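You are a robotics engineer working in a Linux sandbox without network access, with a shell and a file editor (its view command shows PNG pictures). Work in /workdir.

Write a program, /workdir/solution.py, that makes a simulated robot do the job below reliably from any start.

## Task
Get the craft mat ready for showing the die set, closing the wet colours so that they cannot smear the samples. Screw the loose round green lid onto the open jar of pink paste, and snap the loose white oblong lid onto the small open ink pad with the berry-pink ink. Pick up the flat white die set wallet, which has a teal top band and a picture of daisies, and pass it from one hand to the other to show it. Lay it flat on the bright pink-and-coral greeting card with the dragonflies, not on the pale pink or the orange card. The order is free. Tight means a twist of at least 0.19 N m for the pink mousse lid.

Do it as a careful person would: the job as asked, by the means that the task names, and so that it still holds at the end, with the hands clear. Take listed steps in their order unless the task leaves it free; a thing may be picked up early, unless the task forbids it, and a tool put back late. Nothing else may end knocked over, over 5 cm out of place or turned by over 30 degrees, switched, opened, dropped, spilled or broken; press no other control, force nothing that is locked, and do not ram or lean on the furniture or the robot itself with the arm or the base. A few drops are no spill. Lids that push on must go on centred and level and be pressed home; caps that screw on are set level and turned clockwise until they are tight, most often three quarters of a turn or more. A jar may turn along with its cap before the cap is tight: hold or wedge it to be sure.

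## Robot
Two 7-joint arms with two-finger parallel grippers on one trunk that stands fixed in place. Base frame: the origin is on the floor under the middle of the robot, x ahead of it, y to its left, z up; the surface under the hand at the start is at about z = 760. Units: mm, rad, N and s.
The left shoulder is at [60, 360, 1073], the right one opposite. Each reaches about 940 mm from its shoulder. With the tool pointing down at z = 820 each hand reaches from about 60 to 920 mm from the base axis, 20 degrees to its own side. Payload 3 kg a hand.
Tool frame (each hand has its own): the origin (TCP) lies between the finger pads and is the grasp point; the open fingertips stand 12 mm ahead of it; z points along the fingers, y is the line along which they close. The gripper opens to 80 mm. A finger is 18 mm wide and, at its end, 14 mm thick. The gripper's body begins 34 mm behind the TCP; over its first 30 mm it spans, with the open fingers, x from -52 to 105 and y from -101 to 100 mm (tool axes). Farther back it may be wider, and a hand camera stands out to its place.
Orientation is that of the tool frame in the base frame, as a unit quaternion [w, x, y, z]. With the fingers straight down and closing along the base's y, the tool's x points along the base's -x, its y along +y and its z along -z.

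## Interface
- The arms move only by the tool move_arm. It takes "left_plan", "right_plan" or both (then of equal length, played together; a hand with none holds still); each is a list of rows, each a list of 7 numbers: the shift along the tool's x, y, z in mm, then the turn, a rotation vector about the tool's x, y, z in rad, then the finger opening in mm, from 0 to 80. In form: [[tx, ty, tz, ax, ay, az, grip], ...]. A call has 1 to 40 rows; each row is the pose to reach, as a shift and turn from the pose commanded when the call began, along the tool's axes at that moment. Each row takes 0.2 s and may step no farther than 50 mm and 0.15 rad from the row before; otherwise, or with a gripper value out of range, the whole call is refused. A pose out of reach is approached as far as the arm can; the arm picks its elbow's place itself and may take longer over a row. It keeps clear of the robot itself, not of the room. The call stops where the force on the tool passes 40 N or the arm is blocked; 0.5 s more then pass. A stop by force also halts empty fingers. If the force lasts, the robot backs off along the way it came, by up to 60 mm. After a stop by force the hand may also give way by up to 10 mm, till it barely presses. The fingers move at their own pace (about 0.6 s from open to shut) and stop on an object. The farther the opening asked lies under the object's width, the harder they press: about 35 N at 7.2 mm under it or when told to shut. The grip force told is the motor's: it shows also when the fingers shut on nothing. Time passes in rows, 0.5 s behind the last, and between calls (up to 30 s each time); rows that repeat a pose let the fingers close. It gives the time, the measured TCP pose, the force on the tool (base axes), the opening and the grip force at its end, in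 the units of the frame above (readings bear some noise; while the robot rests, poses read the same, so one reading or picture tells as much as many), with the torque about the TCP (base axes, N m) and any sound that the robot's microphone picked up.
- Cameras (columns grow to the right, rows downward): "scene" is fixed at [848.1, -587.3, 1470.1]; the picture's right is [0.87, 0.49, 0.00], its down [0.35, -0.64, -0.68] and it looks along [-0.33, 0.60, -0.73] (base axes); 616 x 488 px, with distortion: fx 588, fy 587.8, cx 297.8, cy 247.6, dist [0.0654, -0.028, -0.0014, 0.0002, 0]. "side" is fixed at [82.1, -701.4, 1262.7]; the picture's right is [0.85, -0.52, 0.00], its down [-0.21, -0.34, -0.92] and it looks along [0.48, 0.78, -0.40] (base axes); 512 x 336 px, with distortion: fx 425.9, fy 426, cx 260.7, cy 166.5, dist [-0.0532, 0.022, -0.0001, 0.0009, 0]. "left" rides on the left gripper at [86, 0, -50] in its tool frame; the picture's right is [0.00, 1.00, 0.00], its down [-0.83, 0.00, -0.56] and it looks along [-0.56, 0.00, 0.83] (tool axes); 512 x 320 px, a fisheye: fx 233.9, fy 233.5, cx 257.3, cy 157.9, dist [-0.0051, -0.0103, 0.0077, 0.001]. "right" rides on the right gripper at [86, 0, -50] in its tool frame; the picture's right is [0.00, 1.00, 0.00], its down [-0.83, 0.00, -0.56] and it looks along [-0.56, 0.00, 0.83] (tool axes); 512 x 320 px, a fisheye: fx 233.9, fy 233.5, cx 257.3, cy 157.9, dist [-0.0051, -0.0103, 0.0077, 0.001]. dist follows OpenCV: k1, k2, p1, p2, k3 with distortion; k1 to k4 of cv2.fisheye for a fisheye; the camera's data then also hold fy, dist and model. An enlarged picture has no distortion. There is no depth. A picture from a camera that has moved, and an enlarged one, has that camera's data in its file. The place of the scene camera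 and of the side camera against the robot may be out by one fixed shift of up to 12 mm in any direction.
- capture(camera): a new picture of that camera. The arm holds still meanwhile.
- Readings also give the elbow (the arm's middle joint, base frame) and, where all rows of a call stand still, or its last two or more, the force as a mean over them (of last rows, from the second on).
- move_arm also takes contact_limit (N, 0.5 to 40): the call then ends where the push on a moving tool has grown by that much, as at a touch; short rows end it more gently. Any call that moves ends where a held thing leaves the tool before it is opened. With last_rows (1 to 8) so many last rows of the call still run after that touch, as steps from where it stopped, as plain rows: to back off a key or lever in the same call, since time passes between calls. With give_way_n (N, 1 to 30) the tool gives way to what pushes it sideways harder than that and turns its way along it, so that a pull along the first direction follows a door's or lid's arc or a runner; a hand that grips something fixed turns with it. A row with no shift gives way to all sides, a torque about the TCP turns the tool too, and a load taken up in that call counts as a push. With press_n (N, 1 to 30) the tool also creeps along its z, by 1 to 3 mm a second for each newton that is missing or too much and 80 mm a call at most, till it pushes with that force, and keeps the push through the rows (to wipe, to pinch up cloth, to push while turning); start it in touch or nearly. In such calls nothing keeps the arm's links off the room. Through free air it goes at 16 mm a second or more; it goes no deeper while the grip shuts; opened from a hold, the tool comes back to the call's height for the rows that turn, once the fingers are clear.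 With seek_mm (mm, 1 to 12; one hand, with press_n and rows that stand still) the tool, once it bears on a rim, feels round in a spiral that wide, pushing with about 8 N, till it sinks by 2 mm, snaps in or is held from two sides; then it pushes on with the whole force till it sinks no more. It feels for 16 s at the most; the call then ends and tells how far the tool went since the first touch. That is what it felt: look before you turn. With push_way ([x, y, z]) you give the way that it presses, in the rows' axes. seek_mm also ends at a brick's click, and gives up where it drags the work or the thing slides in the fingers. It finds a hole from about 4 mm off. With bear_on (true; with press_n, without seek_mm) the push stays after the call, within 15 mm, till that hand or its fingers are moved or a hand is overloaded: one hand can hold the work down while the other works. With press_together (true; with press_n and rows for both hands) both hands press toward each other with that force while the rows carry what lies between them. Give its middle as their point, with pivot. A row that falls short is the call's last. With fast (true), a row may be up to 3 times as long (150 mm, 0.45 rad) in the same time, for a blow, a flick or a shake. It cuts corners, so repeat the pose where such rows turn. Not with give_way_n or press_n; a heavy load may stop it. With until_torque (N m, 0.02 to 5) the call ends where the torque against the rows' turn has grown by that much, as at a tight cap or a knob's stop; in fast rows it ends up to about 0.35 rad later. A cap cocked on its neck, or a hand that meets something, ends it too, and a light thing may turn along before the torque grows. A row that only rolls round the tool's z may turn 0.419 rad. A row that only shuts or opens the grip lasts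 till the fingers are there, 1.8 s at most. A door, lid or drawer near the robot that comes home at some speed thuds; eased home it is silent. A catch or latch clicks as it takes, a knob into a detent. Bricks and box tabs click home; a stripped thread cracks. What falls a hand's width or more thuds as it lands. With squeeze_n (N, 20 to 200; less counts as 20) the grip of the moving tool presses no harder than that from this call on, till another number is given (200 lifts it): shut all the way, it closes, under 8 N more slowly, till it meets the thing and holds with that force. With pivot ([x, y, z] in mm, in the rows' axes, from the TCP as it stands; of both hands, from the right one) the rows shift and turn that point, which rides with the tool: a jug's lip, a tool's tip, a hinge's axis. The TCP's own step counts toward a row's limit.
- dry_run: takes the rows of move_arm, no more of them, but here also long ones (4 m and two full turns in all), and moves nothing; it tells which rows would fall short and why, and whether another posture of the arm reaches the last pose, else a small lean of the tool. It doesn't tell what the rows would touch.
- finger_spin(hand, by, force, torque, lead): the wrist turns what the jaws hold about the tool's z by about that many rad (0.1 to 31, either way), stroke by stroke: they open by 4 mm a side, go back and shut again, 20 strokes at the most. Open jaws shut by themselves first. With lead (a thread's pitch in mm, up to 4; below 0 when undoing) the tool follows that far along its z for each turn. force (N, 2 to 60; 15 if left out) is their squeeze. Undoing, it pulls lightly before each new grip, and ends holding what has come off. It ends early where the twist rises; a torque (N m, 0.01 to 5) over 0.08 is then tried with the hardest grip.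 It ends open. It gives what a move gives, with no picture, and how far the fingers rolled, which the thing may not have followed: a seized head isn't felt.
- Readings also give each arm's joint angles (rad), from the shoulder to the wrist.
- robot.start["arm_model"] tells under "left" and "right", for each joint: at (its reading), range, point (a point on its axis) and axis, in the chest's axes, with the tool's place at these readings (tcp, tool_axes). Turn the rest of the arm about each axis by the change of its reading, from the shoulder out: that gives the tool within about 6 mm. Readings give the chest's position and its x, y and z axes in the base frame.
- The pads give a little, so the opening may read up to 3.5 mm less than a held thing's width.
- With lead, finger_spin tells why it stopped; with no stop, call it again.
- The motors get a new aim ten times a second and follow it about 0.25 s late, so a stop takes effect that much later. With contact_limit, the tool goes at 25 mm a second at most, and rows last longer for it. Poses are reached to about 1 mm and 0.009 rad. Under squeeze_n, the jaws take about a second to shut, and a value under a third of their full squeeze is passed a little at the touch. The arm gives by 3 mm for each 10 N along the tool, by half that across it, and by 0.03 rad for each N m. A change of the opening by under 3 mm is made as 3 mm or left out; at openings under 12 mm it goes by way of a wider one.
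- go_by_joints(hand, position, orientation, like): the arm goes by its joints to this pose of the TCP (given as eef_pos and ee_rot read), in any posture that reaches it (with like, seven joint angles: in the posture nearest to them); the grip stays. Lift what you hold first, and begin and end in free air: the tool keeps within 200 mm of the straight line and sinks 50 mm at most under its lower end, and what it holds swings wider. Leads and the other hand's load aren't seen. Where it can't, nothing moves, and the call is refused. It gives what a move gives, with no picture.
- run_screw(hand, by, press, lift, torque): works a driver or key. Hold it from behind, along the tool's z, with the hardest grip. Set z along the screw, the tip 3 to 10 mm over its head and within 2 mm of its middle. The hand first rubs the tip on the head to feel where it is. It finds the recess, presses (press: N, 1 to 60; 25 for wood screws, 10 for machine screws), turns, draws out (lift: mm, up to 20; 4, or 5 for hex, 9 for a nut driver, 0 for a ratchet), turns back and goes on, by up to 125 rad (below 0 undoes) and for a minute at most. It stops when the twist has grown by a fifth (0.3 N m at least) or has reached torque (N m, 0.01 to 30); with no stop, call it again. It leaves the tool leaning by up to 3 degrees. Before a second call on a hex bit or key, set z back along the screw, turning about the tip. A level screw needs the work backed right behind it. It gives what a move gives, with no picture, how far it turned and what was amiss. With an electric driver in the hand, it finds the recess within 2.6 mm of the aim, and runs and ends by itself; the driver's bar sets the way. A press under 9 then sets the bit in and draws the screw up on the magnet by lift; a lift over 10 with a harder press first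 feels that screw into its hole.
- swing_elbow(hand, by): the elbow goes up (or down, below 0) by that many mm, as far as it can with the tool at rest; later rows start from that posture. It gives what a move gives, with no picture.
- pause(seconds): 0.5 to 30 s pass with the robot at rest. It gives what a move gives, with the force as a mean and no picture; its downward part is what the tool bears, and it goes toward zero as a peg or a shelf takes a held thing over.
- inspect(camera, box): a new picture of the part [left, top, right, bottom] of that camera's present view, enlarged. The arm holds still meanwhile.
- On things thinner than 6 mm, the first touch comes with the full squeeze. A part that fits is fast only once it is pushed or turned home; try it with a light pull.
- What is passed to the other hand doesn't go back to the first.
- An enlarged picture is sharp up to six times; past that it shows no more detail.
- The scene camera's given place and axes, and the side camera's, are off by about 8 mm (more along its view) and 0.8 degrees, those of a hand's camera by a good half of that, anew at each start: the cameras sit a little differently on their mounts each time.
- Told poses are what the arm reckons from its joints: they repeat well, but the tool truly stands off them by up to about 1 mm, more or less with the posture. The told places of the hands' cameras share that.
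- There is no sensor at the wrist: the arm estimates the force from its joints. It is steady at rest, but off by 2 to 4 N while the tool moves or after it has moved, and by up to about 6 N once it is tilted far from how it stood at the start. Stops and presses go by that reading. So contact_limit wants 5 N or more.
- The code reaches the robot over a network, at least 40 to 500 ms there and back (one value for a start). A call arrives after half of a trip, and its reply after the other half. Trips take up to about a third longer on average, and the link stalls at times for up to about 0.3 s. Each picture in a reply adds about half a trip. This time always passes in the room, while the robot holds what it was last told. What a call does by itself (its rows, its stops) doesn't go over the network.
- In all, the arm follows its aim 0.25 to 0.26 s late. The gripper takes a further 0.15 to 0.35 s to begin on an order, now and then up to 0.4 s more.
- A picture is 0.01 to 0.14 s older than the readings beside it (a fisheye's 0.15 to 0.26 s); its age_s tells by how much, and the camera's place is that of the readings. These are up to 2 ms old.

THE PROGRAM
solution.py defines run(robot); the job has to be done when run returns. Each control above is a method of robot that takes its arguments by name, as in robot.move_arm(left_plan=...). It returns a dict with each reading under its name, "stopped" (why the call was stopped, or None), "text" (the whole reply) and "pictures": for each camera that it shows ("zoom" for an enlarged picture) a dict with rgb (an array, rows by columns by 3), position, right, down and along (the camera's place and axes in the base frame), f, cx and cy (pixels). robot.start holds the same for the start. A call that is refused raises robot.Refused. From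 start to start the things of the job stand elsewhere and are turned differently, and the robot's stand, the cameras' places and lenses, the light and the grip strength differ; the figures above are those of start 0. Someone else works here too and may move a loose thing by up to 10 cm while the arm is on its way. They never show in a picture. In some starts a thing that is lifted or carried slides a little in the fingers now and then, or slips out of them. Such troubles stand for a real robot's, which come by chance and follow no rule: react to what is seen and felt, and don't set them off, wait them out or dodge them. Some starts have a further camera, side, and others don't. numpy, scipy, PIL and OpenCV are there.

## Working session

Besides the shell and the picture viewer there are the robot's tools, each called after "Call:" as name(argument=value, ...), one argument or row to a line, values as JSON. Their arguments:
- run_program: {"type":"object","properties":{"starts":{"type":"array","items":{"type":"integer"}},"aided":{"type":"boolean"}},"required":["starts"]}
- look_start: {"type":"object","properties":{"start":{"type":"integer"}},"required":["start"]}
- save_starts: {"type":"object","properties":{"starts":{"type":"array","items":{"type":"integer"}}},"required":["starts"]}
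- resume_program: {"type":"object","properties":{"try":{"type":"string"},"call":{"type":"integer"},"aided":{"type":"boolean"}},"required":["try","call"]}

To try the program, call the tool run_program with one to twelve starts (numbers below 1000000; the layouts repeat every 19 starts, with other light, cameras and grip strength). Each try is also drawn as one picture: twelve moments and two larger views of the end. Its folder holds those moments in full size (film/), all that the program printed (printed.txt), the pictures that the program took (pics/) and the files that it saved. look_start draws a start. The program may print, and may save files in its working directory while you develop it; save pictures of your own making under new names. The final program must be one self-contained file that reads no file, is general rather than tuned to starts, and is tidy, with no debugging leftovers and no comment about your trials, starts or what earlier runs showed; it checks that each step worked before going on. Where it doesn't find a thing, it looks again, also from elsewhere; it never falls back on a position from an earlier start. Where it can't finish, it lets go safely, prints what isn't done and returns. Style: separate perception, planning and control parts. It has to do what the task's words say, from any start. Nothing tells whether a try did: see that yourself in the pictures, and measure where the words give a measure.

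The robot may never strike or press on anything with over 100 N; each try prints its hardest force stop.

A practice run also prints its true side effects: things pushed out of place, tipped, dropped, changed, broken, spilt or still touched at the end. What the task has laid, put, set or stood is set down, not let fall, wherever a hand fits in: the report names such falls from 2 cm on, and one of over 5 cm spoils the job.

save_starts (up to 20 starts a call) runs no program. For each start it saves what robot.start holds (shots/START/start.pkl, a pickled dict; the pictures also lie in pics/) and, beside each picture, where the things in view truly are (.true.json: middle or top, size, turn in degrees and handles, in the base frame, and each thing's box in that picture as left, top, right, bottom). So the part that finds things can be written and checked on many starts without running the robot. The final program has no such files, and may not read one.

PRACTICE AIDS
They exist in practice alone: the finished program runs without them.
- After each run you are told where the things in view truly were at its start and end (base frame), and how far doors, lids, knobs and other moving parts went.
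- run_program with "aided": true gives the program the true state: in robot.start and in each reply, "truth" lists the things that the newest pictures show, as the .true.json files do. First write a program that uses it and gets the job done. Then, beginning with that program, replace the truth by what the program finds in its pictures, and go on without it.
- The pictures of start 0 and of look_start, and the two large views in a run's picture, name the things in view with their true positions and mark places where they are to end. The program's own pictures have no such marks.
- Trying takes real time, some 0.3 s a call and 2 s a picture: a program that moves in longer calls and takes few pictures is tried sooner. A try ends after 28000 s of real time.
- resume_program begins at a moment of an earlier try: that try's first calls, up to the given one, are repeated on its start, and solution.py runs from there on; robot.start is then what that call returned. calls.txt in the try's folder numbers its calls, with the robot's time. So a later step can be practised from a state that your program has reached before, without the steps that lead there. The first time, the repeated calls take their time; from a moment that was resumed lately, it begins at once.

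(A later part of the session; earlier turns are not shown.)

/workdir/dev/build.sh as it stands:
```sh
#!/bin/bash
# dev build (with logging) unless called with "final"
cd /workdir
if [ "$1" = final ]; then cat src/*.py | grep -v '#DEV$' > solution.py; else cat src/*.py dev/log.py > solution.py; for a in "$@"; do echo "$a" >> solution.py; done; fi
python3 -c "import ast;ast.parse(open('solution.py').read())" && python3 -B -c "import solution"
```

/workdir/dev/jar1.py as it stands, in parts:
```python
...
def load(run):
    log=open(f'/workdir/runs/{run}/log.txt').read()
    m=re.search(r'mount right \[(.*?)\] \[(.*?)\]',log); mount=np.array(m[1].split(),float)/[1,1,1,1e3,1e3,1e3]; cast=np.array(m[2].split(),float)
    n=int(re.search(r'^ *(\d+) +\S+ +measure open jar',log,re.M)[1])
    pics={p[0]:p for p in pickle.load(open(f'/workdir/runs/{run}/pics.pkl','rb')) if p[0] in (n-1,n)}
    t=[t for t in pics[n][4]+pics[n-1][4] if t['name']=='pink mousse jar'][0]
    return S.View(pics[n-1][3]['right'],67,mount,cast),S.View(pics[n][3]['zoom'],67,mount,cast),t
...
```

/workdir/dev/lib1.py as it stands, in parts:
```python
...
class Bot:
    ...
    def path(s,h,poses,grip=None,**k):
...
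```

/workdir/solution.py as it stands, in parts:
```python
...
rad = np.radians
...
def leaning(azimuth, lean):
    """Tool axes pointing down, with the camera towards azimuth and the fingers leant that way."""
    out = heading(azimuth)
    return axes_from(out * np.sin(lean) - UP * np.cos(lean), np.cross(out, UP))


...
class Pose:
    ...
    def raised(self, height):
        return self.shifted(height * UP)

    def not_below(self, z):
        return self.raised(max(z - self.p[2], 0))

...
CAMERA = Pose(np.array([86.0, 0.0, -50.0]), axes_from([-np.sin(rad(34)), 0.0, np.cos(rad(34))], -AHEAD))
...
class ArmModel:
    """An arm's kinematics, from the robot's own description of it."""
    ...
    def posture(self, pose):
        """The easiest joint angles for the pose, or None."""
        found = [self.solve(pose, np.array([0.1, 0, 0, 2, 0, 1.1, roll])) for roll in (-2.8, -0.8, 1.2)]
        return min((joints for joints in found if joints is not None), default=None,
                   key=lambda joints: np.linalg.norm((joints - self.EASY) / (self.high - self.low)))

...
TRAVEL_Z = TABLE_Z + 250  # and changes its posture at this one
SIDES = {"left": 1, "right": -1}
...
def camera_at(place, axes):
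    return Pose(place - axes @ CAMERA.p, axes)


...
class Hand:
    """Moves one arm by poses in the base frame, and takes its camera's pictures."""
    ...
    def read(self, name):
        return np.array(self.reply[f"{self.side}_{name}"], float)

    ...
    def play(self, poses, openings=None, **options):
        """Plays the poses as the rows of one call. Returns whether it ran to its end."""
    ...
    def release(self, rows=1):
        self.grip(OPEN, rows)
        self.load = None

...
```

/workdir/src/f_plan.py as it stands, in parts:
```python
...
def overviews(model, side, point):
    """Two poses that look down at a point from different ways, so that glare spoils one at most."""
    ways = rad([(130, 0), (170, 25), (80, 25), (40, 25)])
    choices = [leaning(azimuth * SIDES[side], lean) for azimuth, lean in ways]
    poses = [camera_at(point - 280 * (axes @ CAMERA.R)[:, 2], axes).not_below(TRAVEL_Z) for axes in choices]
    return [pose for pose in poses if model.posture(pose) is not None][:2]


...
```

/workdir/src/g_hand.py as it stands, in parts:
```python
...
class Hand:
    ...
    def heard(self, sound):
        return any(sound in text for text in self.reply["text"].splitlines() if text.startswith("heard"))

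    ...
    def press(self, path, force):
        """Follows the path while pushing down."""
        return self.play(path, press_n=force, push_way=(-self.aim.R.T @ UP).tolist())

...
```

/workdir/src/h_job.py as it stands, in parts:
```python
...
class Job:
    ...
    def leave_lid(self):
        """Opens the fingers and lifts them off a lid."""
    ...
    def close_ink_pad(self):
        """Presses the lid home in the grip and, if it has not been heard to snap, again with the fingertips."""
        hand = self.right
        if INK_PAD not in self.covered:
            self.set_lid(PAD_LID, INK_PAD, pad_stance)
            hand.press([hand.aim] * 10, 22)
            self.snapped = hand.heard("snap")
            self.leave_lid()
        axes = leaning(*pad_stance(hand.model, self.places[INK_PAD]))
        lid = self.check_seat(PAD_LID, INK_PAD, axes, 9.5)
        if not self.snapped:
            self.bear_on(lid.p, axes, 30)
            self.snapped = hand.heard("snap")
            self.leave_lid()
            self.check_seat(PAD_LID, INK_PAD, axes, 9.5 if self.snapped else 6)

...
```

```bash
cd /workdir && cat dev/c15.py; cat > dev/c16.py <<'EOF'
import sys, pickle
sys.path.insert(0, '/workdir')
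from solution import *
st = pickle.load(open('/workdir/shots/8/start.pkl','rb'))
print(np.array(st['arm_model']['right']['range']))
for side in ('right', 'left'):
  m = ArmModel(st, side)
  for pt in ([463,232,955],[362,130,955],[362,232,955],[463,130,955],[463,232,850],[362,130,850],[746,198,770],[646,99,770]):
    out = []
    for az, lean in [(130,0),(170,25),(80,25),(40,25),(170,10),(160,15),(100,15),(130,20),(90,0),(90,10),(170,0),(110,25)]:
        axes = leaning(rad(az)*SIDES[side], rad(lean))
        pose = camera_at(np.array(pt) - 280*(axes@CAMERA.R)[:,2], axes).not_below(TRAVEL_Z)
        q = m.posture(pose)
        out.append(f"{az},{lean}:" + ('--' if q is None else f"{np.min(np.minimum(q-m.low, m.high-q)):.2f}"))
    print(side, pt, ' '.join(out))
EOF
python3 -B dev/c16.py
```

```text
import sys,pickle,numpy as np
sys.path.insert(0,'/workdir')
from solution import *
st=pickle.load(open('shots/8/start.pkl','rb'))
L,R=ArmModel(st,'left'),ArmModel(st,'right')
for x,y in [(362,130),(412,180),(463,230),(362,230),(463,130)]:
  for dx in (0,28):
    w0=Pose.level(x,y,851,0); flat=edge_grip(w0,'right',1); flat2=edge_grip(w0,'right',-1)
    flat=min(flat,flat2,key=lambda g:g.p[0])
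    w=Pose.level(x+dx,y,950,0); g=(w@w0.inverse())@flat
    gl=edge_grip(w,'left')
    jr=R.posture(g); jl=L.posture(gl)
    path=[gl.shifted(120*LEFT+100*UP),gl.shifted(50*LEFT),gl]
    print(x,y,dx,'R',None if jr is None else jr.round(1),'L',None if jl is None else jl.round(1),L.follows(path))
print(L.low,L.high)
[[-2.86  2.86]
 [-1.73  1.73]
 [-2.86  2.86]
 [ 0.1   3.04]
 [-2.86  2.86]
 [-0.58  3.12]
 [-3.65  2.08]]
right [463, 232, 955] 130,0:1.37 170,25:-- 80,25:-- 40,25:0.73 170,10:0.88 160,15:0.33 100,15:-- 130,20:-- 90,0:1.30 90,10:0.86 170,0:1.03 110,25:--
right [362, 130, 955] 130,0:0.89 170,25:1.23 80,25:1.23 40,25:1.26 170,10:1.17 160,15:1.30 100,15:1.33 130,20:1.28 90,0:0.93 90,10:1.18 170,0:0.98 110,25:1.07
right [362, 232, 955] 130,0:1.22 170,25:0.69 80,25:-- 40,25:1.04 170,10:0.99 160,15:1.06 100,15:0.97 130,20:0.56 90,0:1.25 90,10:1.22 170,0:0.91 110,25:--
right [463, 130, 955] 130,0:1.09 170,25:0.82 80,25:0.91 40,25:1.36 170,10:1.26 160,15:1.20 100,15:1.19 130,20:0.89 90,0:1.16 90,10:1.38 170,0:1.16 110,25:0.51
right [463, 232, 850] 130,0:1.25 170,25:-- 80,25:-- 40,25:0.97 170,10:1.09 160,15:0.94 100,15:0.89 130,20:-- 90,0:1.28 90,10:1.08 170,0:1.03 110,25:--
right [362, 130, 850] 130,0:0.71 170,25:1.28 80,25:1.27 40,25:1.08 170,10:0.98 160,15:1.10 100,15:1.13 130,20:1.30 90,0:0.74 90,10:0.98 170,0:0.80 110,25:1.20
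right [746, 198, 770] 130,0:-- 170,25:-- 80,25:-- 40,25:-- 170,10:-- 160,15:-- 100,15:-- 130,20:-- 90,0:-- 90,10:-- 170,0:-- 110,25:--
right [646, 99, 770] 130,0:1.22 170,25:-- 80,25:-- 40,25:1.00 170,10:0.98 160,15:0.67 100,15:0.77 130,20:-- 90,0:1.12 90,10:0.97 170,0:1.20 110,25:--
left [463, 232, 955] 130,0:0.49 170,25:1.04 80,25:0.73 40,25:0.49 170,10:0.69 160,15:0.80 100,15:0.73 130,20:0.88 90,0:0.60 90,10:0.66 170,0:0.47 110,25:0.90
left [362, 130, 955] 130,0:0.38 170,25:0.87 80,25:0.72 40,25:0.49 170,10:0.58 160,15:0.68 100,15:0.65 130,20:0.79 90,0:0.44 90,10:0.56 170,0:0.40 110,25:0.85
left [362, 232, 955] 130,0:0.29 170,25:0.75 80,25:0.52 40,25:0.31 170,10:0.46 160,15:0.56 100,15:0.50 130,20:0.63 90,0:0.37 90,10:0.44 170,0:0.28 110,25:0.65
left [463, 130, 955] 130,0:0.58 170,25:1.17 80,25:0.93 40,25:0.67 170,10:0.81 160,15:0.93 100,15:0.87 130,20:1.04 90,0:0.67 90,10:0.79 170,0:0.58 110,25:1.10
left [463, 232, 850] 130,0:0.28 170,25:0.84 80,25:0.54 40,25:0.31 170,10:0.48 160,15:0.60 100,15:0.53 130,20:0.68 90,0:0.40 90,10:0.46 170,0:0.26 110,25:0.71
left [362, 130, 850] 130,0:0.15 170,25:0.66 80,25:0.52 40,25:0.30 170,10:0.36 160,15:0.47 100,15:0.43 130,20:0.58 90,0:0.22 90,10:0.35 170,0:0.17 110,25:0.64
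left [746, 198, 770] 130,0:1.24 170,25:-- 80,25:1.07 40,25:1.23 170,10:1.14 160,15:1.00 100,15:1.08 130,20:0.85 90,0:1.17 90,10:1.13 170,0:1.17 110,25:0.82
left [646, 99, 770] 130,0:0.94 170,25:0.96 80,25:1.22 40,25:1.04 170,10:1.21 160,15:1.24 100,15:1.28 130,20:1.13 90,0:1.09 90,10:1.21 170,0:0.92 110,25:1.08
```

```bash
cd /workdir && sed -n 28,75p runs/021_start116/log.txt | cut -c1-300
```

```text
 31   75.2     . r <[ 399.2 -169.6  774.4] yaw -89.8 tilt 179.5> miss 0.3 0.004 w 66.9 31.5 F [-0.2  2.  -0.7] q [ 0.3  0.3  0.1  2.7 -0.2  0.1 -0.9]   
 32   76.6     . r <[ 398.6 -169.8  814.9] yaw -89.8 tilt 179.4> miss 0.5 0.005 w 66.8 31.8 F [ 0.2  2.2 -3. ] q [ 0.3  0.1  0.2  2.8 -0.1  0.2 -1. ]   
 33   77.7     . r <[ 398.9 -169.4  890.1] yaw -89.8 tilt 179.5> miss 0.2 0.003 w 66.8 31.9 F [-0.3  1.7 -2.9] q [ 0.2 -0.1  0.3  2.8  0.1  0.5 -1.1]   
 34   79.5     . r <[ 516.  -106.3  889.6] yaw -65.8 tilt 179.9> miss 0.4 0.002 w 66.9 32.0 F [ 0.1 -0.3 -2.9] q [ 0.2  0.2  0.3  2.3 -0.1  0.6 -1.4]   
 35   80.6     . r <[ 516.  -106.3  844.5] yaw -65.8 tilt 179.8> miss 0.3 0.003 w 66.9 31.7 F [-0.2  2.7 -2.1] q [ 0.2  0.3  0.2  2.3 -0.2  0.5 -1.4]   
 36   80.6   find open ink pad 0.94 [ 538.46 -155.1   774.24]
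 37   80.6   measure open ink pad 1.0 <[ 538.3 -156.4  778.7] yaw 24.1 tilt 0.0> | true [539.0, -157.0, 773.0] -66.0 0 [766.0, 779.0]
 38   80.6   find white lid 0.89 [ 515.29 -105.81  840.5 ]
 39   80.6   measure white lid 1.0 <[ 515.1 -106.3  840.9] yaw 24.1 tilt 0.3> | true [516.0, -107.0, 836.0] -66.0 0 [829.0, 842.0]
 40   83.8     . r <[ 539.2 -155.7  832.8] yaw -65.8 tilt 179.8> miss 0.8 0.003 w 66.8 32.1 F [-1.5  2.4 -3.8] q [ 0.2  0.4  0.2  2.3 -0.2  0.5 -1.5]   
 41   85.2     . r <[ 539.5 -156.1  802.4] yaw -65.8 tilt 179.7> miss 0.4 0.003 w 66.8 32.1 F [-0.4  1.4 -2.1] q [ 0.2  0.4  0.2  2.3 -0.2  0.4 -1.5]   
 42   87.9     . r <[ 539.7 -155.6  787.9] yaw -65.8 tilt 179.6> miss 4.7 0.002 w 66.8 32.1 F [-1.1  1.1 -1.3] q [ 0.2  0.5  0.2  2.3 -0.2  0.4 -1.5] contact_limit=6 STOP stopped in row 10 (right hand): the force on the tool changed by as much as was asked; the commanded pose now lies on the row's l
 42   87.9 TOUCH white lid True [ 0.5   0.78 -0.39]
 43   90.6     . r <[ 541.  -155.3  786.4] yaw -65.8 tilt 179.7> miss 2.0 0.003 w 66.8 32.2 F [-2.6 -1.  21.5] q [ 0.2  0.5  0.2  2.3 -0.2  0.4 -1.5] press_n=22  heard: snap
 44   93.0     . r <[ 540.9 -155.5  786.7] yaw -65.8 tilt 179.6> miss 1.7 0.0 w 79.8 0.0 F [ 2.9  2.  -2.9] q [ 0.2  0.5  0.2  2.3 -0.2  0.4 -1.5]   
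 45   94.3     . r <[ 539.3 -156.4  805.4] yaw -65.8 tilt 179.6> miss 12.5 0.0 w 79.8 0.1 F [-0.9  2.8 -1.6] q [ 0.2  0.4  0.2  2.3 -0.2  0.4 -1.5]   
 46   95.5     . r <[ 539.5 -155.9  817.9] yaw -65.8 tilt 179.6> miss 0.4 0.0 w 79.8 0.0 F [ 1.1  1.4 -2.6] q [ 0.2  0.4  0.2  2.3 -0.2  0.5 -1.5]   
 47   96.5     . r <[ 538.2 -155.7  834.9] yaw -65.9 tilt 179.7> miss 0.7 0.006 w 79.8 0.1 F [-1.4  1.7 -3.4] q [ 0.2  0.3  0.2  2.3 -0.1  0.5 -1.5]   
 48   96.5   find white lid 0.88 [ 544.34 -156.27  784.74]
 49   96.5   measure white lid 1.0 <[ 544.  -154.7  783.9] yaw 25.7 tilt 0.2> | true [545.0, -155.0, 778.0] -64.0 0 [772.0, 784.0]
 49   96.5 SEAT white lid [5.74 1.66 5.16] 0.2121346688630177
 50   99.3     . r <[ 538.6 -156.7 1010.3] yaw -65.9 tilt 179.7> miss 0.6 0.006 w 79.8 0.0 F [ 1.1  2.1 -3.8] q [ 0.1 -0.   0.3  2.2  0.   0.9 -1.6]   
 51  102.3     . r <[ 398.9  -49.4 1010.5] yaw 44.8 tilt 154.9> miss 0.6 0.007 w 79.8 0.0 F [ 1.1 -0.1 -2.9] q [ 0.9 -0.3 -0.2  2.7 -0.1  0.3 -3.1] joints  
 52  105.0     . r <[398.4 -50.  825.8] yaw 45.1 tilt 155.0> miss 0.7 0.004 w 79.8 0.0 F [ 0.4  2.2 -1.1] q [ 0.4  0.3  0.4  2.7  0.4 -0.3 -3.5]   
 53  105.0   find green lid 0.96 [399.97 -50.06 772.62]
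 54  105.0   measure green lid 0.99 <[399.9 -50.3 773.2] yaw 0.1 tilt 0.3> | true [400.0, -50.0, 767.0] -90.0 0 [760.0, 773.0]
 55  107.0     . r <[399.4 -50.3 806. ] yaw 45.1 tilt 155.1> miss 0.5 0.003 w 79.8 0.0 F [-0.8  1.3 -1.4] q [ 0.5  0.4  0.3  2.7  0.3 -0.4 -3.5]   
 56  109.1     . r <[399.3 -50.1 776.6] yaw 45.1 tilt 155.0> miss 0.7 0.001 w 79.8 0.1 F [ 0.2  1.6 -3.4] q [ 0.6  0.5  0.2  2.7  0.1 -0.5 -3.3] contact_limit=8  
 57  111.1     . r <[399.4 -50.1 776.5] yaw 45.1 tilt 155.0> miss 0.6 0.001 w 68.0 31.4 F [ 0.1  1.6 -3.4] q [ 0.6  0.5  0.2  2.7  0.1 -0.5 -3.3]   
 58  112.5     . r <[399.6 -50.5 815.9] yaw 45.0 tilt 155.1> miss 0.5 0.003 w 67.5 30.5 F [-0.5  1.5 -2.7] q [ 0.6  0.3  0.2  2.7  0.1 -0.4 -3.3]   
 59  113.7     . r <[399.6 -50.3 889.8] yaw 45.1 tilt 155.2> miss 0.4 0.004 w 67.5 30.8 F [ 0.5  1.  -2.6] q [ 0.4  0.1  0.3  2.8 -0.  -0.1 -3.2]   
 60  117.0     . r <[ 731.3 -223.1  890.3] yaw 22.4 tilt 155.2> miss 0.4 0.004 w 67.3 30.0 F [-0.8  0.7 -2.1] q [-0.1  0.5  0.3  2.  -0.2  0.2 -3.3]   
 61  118.1     . r <[ 731.4 -223.1  864.7] yaw 22.4 tilt 155.0> miss 0.3 0.002 w 67.3 30.0 F [ 0.5  1.2 -2.2] q [-0.1  0.6  0.3  2.  -0.2  0.2 -3.2]   
 62  118.1   find open jar 0.93 [ 783.3  -202.52  794.56]
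 63  118.1   measure open jar 0.87 <[ 782.1 -204.1  801. ] yaw -0.4 tilt 0.0> | true [783.0, -204.0, 784.0] -113.0 0 [766.0, 802.0]
 64  118.1   find green lid 0.82 [ 734.12 -221.7   860.7 ]
 65  118.1   measure green lid 0.99 <[ 732.3 -222.8  858.6] yaw 164.5 tilt 0.7> | true [733.0, -223.0, 853.0] -106.0 1 [845.0, 860.0]
 66  121.4     . r <[ 780.8 -204.4  858.3] yaw 22.4 tilt 154.5> miss 0.6 0.004 w 67.2 29.8 F [-1.5 -0.1 -2.9] q [-0.   0.7  0.2  1.8 -0.2  0.2 -3.3]   
 67  122.8     . r <[ 780.9 -204.3  828.6] yaw 22.4 tilt 154.4> miss 0.9 0.003 w 67.2 29.6 F [-0.9  0.2 -1.1] q [-0.   0.8  0.2  1.7 -0.2  0.2 -3.2]   
 68  125.6     . r <[ 781.3 -204.2  814.2] yaw 22.4 tilt 154.4> miss 5.4 0.003 w 67.2 30.1 F [-0.5  1.   0.1] q [-0.   0.8  0.2  1.7 -0.2  0.2 -3.2] contact_limit=6 STOP stopped in row 10 (right hand): the force on the tool changed by as much as was asked; the commanded pose now lies on the row's li
 68  125.6 TOUCH green lid True [0.2  0.3  0.43]
 69  127.1     . r <[ 781.3 -204.2  814.2] yaw 22.4 tilt 154.4> miss 0.0 0.0 w 80.0 0.0 F [-0.3  1.2 -0.4] q [-0.   0.8  0.2  1.7 -0.2  0.2 -3.2]   
 70  128.5     . r <[ 780.9 -204.9  843.9] yaw 22.4 tilt 154.4> miss 0.9 0.0 w 80.0 0.0 F [ 2.1  1.  -4.4] q [-0.   0.8  0.2  1.8 -0.2  0.2 -3.2]   
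 71  129.5     . r <[ 781.7 -205.   858.3] yaw 21.8 tilt 154.8> miss 1.1 0.009 w 80.0 0.0 F [ 1.   1.  -3.2] q [-0.   0.7  0.2  1.8 -0.2  0.2 -3.2]   
 72  129.5   find green lid 0.92 [ 781.74 -203.12  807.7 ]
 73  129.5   measure green lid 0.99 <[ 781.7 -203.9  808.5] yaw 164.5 tilt 0.3> | true [782.0, -204.0, 802.0] -106.0 0 [796.0, 809.0]
 73  129.5 SEAT green lid [-0.34  0.27  7.58] 0.30441355491057465
 74  131.9     . r <[ 781.7 -204.5  858. ] yaw 22.0 tilt 155.1> miss 0.6 0.004 w 46.0 0.1 F [-0.2  0.4 -2.3] q [-0.   0.7  0.2  1.8 -0.2  0.3 -3.2]   
```

```bash
cd /workdir && grep -H "SEAT white" runs/0*/log.txt | cut -c1-120; cat runs/021_start116/calls.txt | sed -n 40,48p | cut -c1-400
```

```text
runs/021_start110/log.txt: 50   96.7 SEAT white lid [1.96 0.82 5.34] 0.058167312233320764
runs/021_start116/log.txt: 49   96.5 SEAT white lid [5.74 1.66 5.16] 0.2121346688630177
40 83.8 s move_arm
41 85.2 s move_arm
42 87.9 s move_arm
43 90.6 s move_arm
44 93.0 s move_arm
45 94.3 s move_arm
46 95.5 s move_arm
47 96.5 s move_arm
48 96.7 s capture
```

```bash
cd /workdir && for d in runs/01[89]_* runs/020*; do echo $d $(grep -E "measure open ink pad" $d/log.txt | tail -1 | sed 's/.*true//') "->" $(grep -E "measure white lid" $d/log.txt | tail -1| sed 's/.*true//') $(grep -B0 "press_n=22" $d/log.txt | cut -c18-50); done
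```

```text
runs/018_start103 ->
runs/018_start104 ->
runs/018_start106 ->
runs/018_start107 ->
runs/019_start108 [539.0, -157.0, 773.0] -66.0 0 [766.0, 779.0] -> [540.0, -156.0, 778.0] -66.0 0 [772.0, 784.0] r <[ 541. -156.3 788. ] yaw -66
runs/019_start109 [589.0, -107.0, 773.0] -66.0 0 [766.0, 779.0] -> [592.0, -106.0, 778.0] -66.0 0 [772.0, 784.0] r <[ 592.9 -107.2 788.2] yaw -65
runs/019_start110 [639.0, -57.0, 773.0] -66.0 0 [766.0, 779.0] -> [641.0, -56.0, 778.0] -66.0 0 [772.0, 784.0] r <[640.7 -55.1 790.8] yaw -65.7
runs/019_start111 [539.0, -107.0, 773.0] -66.0 0 [766.0, 779.0] -> [541.0, -106.0, 778.0] -66.0 0 [772.0, 784.0] r <[ 540.8 -106. 786.1] yaw -66
runs/019_start112 [589.0, -107.0, 773.0] -66.0 0 [766.0, 779.0] -> [591.0, -106.0, 778.0] 114.0 0 [772.0, 784.0] r <[ 593.2 -106.5 788. ] yaw -66
runs/019_start113 [589.0, -107.0, 773.0] -66.0 0 [766.0, 779.0] -> [591.0, -106.0, 778.0] -66.0 0 [772.0, 784.0] r <[ 591.5 -107.1 786.7] yaw -65
runs/019_start114 [539.0, -157.0, 773.0] -66.0 0 [766.0, 779.0] -> [540.0, -156.0, 778.0] -66.0 0 [772.0, 784.0] r <[ 541.2 -155.1 786.7] yaw -65
runs/019_start115 [589.0, -107.0, 773.0] -66.0 0 [766.0, 779.0] -> [591.0, -106.0, 778.0] -66.0 0 [772.0, 784.0] r <[ 591.2 -106.9 786.6] yaw -66
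runs/019_start116 [539.0, -157.0, 773.0] -66.0 0 [766.0, 779.0] -> [541.0, -156.0, 778.0] -66.0 0 [772.0, 784.0] r <[ 540.9 -155. 786.7] yaw -65
runs/019_start117 [539.0, -157.0, 773.0] -66.0 0 [766.0, 779.0] -> [541.0, -156.0, 778.0] -66.0 0 [772.0, 784.0] r <[ 540.4 -155. 786.8] yaw -66
runs/020_start103 ->grep: runs/020_start103/log.txt: No such file or directory
grep: runs/020_start103/log.txt: No such file or directory
grep: runs/020_start103/log.txt: No such file or directory
```

```bash
cd /workdir && grep -A7 "press_n=22" runs/019_start116/log.txt | cut -c1-220; grep -n "def close_ink_pad" -A22 /tmp/src_v1/h_job.py
```

```text
 43   88.1     . r <[ 540.9 -155.   786.7] yaw -65.8 tilt 179.6> miss 2.4 0.004 w 66.8 32.1 F [-3.1 -0.8 22.4] press_n=22  heard: snap
 44   90.4     . r <[ 540.8 -155.1  787. ] yaw -65.8 tilt 179.8> miss 2.1 0.002 w 79.8 0.0 F [ 1.6  1.8 -3.1]   
 45   92.0     . r <[ 538.9 -156.4  826. ] yaw -65.9 tilt 179.7> miss 12.4 0.003 w 79.8 0.1 F [-0.4  0.6 -2.2]   
 46   92.9     . r <[ 538.9 -155.3  838.1] yaw -65.8 tilt 179.7> miss 1.0 0.0 w 79.8 0.1 F [ 0.7  0.8 -3.6]   
 47   93.9     . r <[ 537.9 -155.8  834.5] yaw -65.9 tilt 179.7> miss 0.7 0.006 w 79.8 0.1 F [ 0.5  2.3 -2.6]   
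 48   93.9   find white lid 0.9 [ 540.7  -156.27  784.66]
 49   93.9   measure white lid 1.0 <[ 540.2 -155.4  784.1] yaw 24.1 tilt 0.1> | true [541.0, -156.0, 778.0] -66.0 0 [772.0, 784.0]
 50   96.6     . r <[ 538.7 -157.  1009.9] yaw -65.9 tilt 179.6> miss 0.8 0.006 w 79.8 0.0 F [-0.1  1.9 -3.8]   
142:    def close_ink_pad(self):
143-        hand = self.right
144-        if INK_PAD not in self.covered:
145-            if not hand.load:
146-                self.pick_lid(PAD_LID, 0, Pose(UP, pad_axes(hand.model, self.place(INK_PAD))).yaw)
147-            self.set_lid(PAD_LID, INK_PAD, lambda pose: pad_axes(hand.model, pose))
148-            hand.press([hand.aim] * 10, 22)
149-            snapped = hand.heard("snap")
150-            self.leave_lid(INK_PAD)
151-        else:
152-            snapped = False
153-        axes = pad_axes(hand.model, self.places[INK_PAD])
154-        lid = self.lid_on(PAD_LID, INK_PAD, axes, 8.5)
155-        if not snapped:
156-            self.bear_on(lid.p, axes, 30)
157-            snapped = hand.heard("snap")
158-            hand.move(hand.aim.raised(40), 15)
159-            hand.grip(OPEN)
160-            self.lid_on(PAD_LID, INK_PAD, axes, 8.5 if snapped else 6)
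161-
162-    def close_jar(self):
163-        hand = self.right
164-        if JAR not in self.covered:
```

```bash
cd /workdir && cat > dev/e11.py <<'EOF'

def run(robot):
    import pickle
    st = pickle.load(open('/workdir/shots/8/start.pkl','rb'))
    class R:
        def __getattr__(s, n): return getattr(robot, n)
    r = R(); r.start = {**st, **robot.start, 'arm_model': st['arm_model']}
    hand = Hand(r, 'right')
    def snap(tag):
        rep = robot.capture(camera='right')
        t = {x['name']: x for x in rep['truth']}
        a = t.get('pink dye pad lid')
        print(tag, hand.tcp, hand.width, hand.read('force'), a and (a['centre'], a['yaw'], a['tilt'], a['foot_top_z']))
    print(robot.start['text'])
    hand.opening = 0
    snap('start')
    hand.play([hand.aim]); snap('still'); print(hand.reply['text'])
    hand.release(); snap('released'); print(hand.reply['text'])
    hand.play([hand.aim]); snap('still')
    hand.play([hand.aim.raised(10)]); snap('up10')
    hand.play([hand.aim.raised(10)]); snap('up20')
EOF
cat src/*.py dev/log.py dev/e11.py > solution.py
```

```text
(no output)
```

Call:
resume_program(
  try="021_start116",
  call=43,
  aided=true,
)

```text
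start 116: the program ran to its end; ended at 99 s after 11 calls; force stops 0; side effects: none; picture: runs/022_start116/film.png
truly, at the start (base frame, mm): pink mousse jar middle [783.0, -204.0, 784.0], turned -113.0 degrees; pink dye ink pad middle [539.0, -157.0, 773.0], turned -66.0 degrees; die set wallet middle [362.0, 130.0, 848.0], turned -90.0 degrees; dragonfly greeting card middle [646.0, 99.0, 769.0], turned -85.0 degrees; dragonfly greeting card front middle [646.0, 99.0, 771.0], turned to -0.0 degrees (shut 0.0, open 178.0); flower folder flap middle [639.0, 254.0, 774.0], turned to -0.0 degrees (shut 0.0, open 178.0); flower embossing folder middle [639.0, 254.0, 772.0], turned -68.0 degrees; flower folder sleeve middle [669.0, 266.0, 773.0], turned -68.0 degrees; pink blending tool middle [580.0, -305.0, 796.0], turned -90.0 degrees; white blending tool middle [650.0, -302.0, 796.0], turned -90.0 degrees; yellow blending tool middle [510.0, -305.0, 796.0], turned -90.0 degrees; leaf folder flap middle [607.0, 289.0, 769.0], turned to -0.0 degrees (shut 0.0, open 178.0); glass craft mat middle [645.0, 47.0, 763.0], turned -90.0 degrees; leaf embossing folder middle [607.0, 289.0, 767.0], turned -59.0 degrees; punch lever middle [699.0, -390.0, 807.0], turned to -0.0 degrees (shut 0.0, open 15.0); yellow pigment pad lid middle [669.0, -168.0, 815.0], turned -119.0 degrees
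truly, at the end (base frame, mm): pink mousse jar middle [783.0, -204.0, 784.0], turned -113.0 degrees; pink dye ink pad middle [545.0, -155.0, 773.0], turned -65.0 degrees; die set wallet middle [362.0, 130.0, 848.0], turned -90.0 degrees; dragonfly greeting card middle [646.0, 99.0, 769.0], turned -85.0 degrees; pink dye pad lid middle [545.0, -155.0, 778.0], turned -65.0 degrees; coral dye pad lid middle [556.0, -194.0, 778.0], turned -66.0 degrees; coral dye ink pad middle [556.0, -194.0, 773.0], turned -66.0 degrees; green pigment pad lid middle [668.0, -163.0, 779.0], turned -112.0 degrees; green pigment ink pad middle [668.0, -163.0, 773.0], turned -112.0 degrees; red pigment pad lid middle [670.0, -166.0, 797.0], turned -114.0 degrees; red pigment ink pad middle [670.0, -166.0, 791.0], turned -114.0 degrees; yellow pigment ink pad middle [669.0, -168.0, 809.0], turned -119.0 degrees; yellow pigment pad lid middle [669.0, -168.0, 815.0], turned -119.0 degrees; orange card flap middle [585.0, -25.0, 768.0], turned to -0.0 degrees (shut 0.0, open 178.0); orange greeting card middle [627.0, -38.0, 767.0], turned -111.0 degrees; yellow blending tool middle [510.0, -305.0, 796.0], turned -90.0 degrees
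truly, parts that move: dragonfly greeting card front turns from 0 (shut) to 178 (open) degrees: -0 at the start, -0 to -0 on the way, -0 at the end; flower folder flap turns from 0 (shut) to 178 (open) degrees: -0 at the start, -0 to -0 on the way, -0 at the end; leaf folder flap turns from 0 (shut) to 178 (open) degrees: -0 at the start, -0 to -0 on the way, -0 at the end; punch lever turns from 0 (shut) to 15 (open) degrees: -0 at the start, -0 to -0 on the way, -0 at the end; pale pink greeting card front turns from 0 (shut) to 178 (open) degrees: -0 at the start, -0 to -0 on the way, -0 at the end; die wallet cover turns from 0 (shut) to 178 (open) degrees: -0 at the start, -0 to -0 on the way, -0 at the end; orange card flap turns from 0 (shut) to 178 (open) degrees: -0 at the start, -0 to -0 on the way, -0 at the end; peach card blank front turns from 0 (shut) to 178 (open) degrees: 2.4 at the start, 2.4 to 2.4 on the way, 2.4 at the end
nap
start <[ 541.  -155.3  786.4] yaw -65.8 tilt 179.7> 66.8 [-2.6 -1.  21.5] ([541.0, -156.0, 778.0], -66.0, 0, [772.0, 784.0])
still <[ 541.4 -155.2  786.4] yaw -65.8 tilt 179.7> 66.8 [-1.5 -0.4 21.2] ([542.0, -155.0, 778.0], -66.0, 0, [772.0, 784.0])
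time: 92.0
left_eef_pos: [399.7, 420.1, 1060.1]
left_ee_rot: [-0.001, -0.001, 1.0, 0.001]
left_force: [-1.9, 0.3, -0.7]
left_mean force: [-1.94, 0.14, -0.67]
left_wrist_torque: [0.02, -0.31, -0.04]
left_grip_width: 80.0
left_finger_force: 0.1
left_joint angles: [-0.297, -0.634, 0.117, 2.695, 0.075, 1.08, -0.237]
left_elbow: [-53.0, 315.0, 1376.1]
right_eef_pos: [541.4, -155.2, 786.4]
right_ee_rot: [-0.002, 0.84, -0.543, -0.002]
right_force: [-1.5, -0.4, 21.2]
right_mean force: [-1.71, -0.58, 21.25]
right_wrist_torque: [-0.22, 0.18, -0.04]
right_grip_width: 66.8
right_finger_force: 31.3
right_joint angles: [0.218, 0.471, 0.159, 2.292, -0.176, 0.387, -1.468]
right_elbow: [268.2, -300.1, 1317.1]
right joints allow a turn about the tool's z of: [4.363, -2.793]
chest position: [-0.3, 0.1, 1072.9]
chest axes: [[1.0, 0.0, 0.0005], [0.0, 1.0, -0.0001], [-0.0005, 0.0001, 1.0]]
released <[ 541.3 -155.3  786.6] yaw -65.8 tilt 179.6> 79.8 [ 2.1 -0.3 -1.4] ([546.0, -155.0, 778.0], -64.0, 0, [772.0, 784.0])
time: 94.6
left_eef_pos: [400.2, 420.0, 1060.0]
left_ee_rot: [-0.002, -0.001, 1.0, 0.001]
left_force: [-1.2, 0.2, -0.7]
left_mean force: [-1.36, 0.15, -0.68]
left_wrist_torque: [0.03, -0.24, -0.04]
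left_grip_width: 80.0
left_finger_force: 0.0
left_joint angles: [-0.297, -0.634, 0.117, 2.695, 0.075, 1.08, -0.237]
left_elbow: [-53.0, 315.0, 1376.1]
right_eef_pos: [541.3, -155.3, 786.6]
right_ee_rot: [-0.001, 0.84, -0.543, -0.003]
right_force: [2.1, -0.3, -1.4]
right_mean force: [1.98, -0.26, -1.12]
right_wrist_torque: [-0.06, 0.07, -0.07]
right_grip_width: 79.8
right_finger_force: 0.1
right_joint angles: [0.216, 0.471, 0.162, 2.292, -0.176, 0.393, -1.468]
right_elbow: [268.0, -301.0, 1318.0]
right joints allow a turn about the tool's z of: [4.363, -2.793]
chest position: [0.1, -0.0, 1072.9]
chest axes: [[1.0, 0.0, 0.0], [0.0, 1.0, 0.0], [0.0, 0.0, 1.0]]
still <[ 541.3 -155.3  786.7] yaw -65.8 tilt 179.6> 79.8 [ 2.  -0.2 -1.4] ([546.0, -155.0, 778.0], -64.0, 0, [772.0, 784.0])
up10 <[ 539.2 -156.3  786.2] yaw -65.8 tilt 179.6> 79.8 [ 0.8  1.  -1.9] ([545.0, -155.0, 778.0], -65.0, 0, [772.0, 784.0])
up20 <[ 539.  -156.4  795.6] yaw -65.9 tilt 179.6> 79.8 [ 0.4  2.2 -3.1] ([545.0, -155.0, 778.0], -65.0, 0, [772.0, 784.0])
```

```bash
cd /workdir && python3 - <<'EOF'
import re
def sub(path, a, b):
    s = open(path).read(); assert s.count(a) == 1, (path, a, s.count(a)); open(path, 'w').write(s.replace(a, b))
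sub('src/f_plan.py', "ways = rad([(130, 0), (170, 25), (80, 25), (40, 25)])", "ways = rad([(110, 0), (170, 10), (140, 0), (80, 10), (40, 25)])")
sub('src/h_job.py', """            self.snapped = hand.heard("snap")
            self.leave_lid()
        axes = leaning(*pad""", """            self.snapped = hand.heard("snap")
            hand.press([hand.aim] * 6, 1)
            self.leave_lid()
        axes = leaning(*pad""")
EOF
bash dev/build.sh
```

```text
(no output)
```

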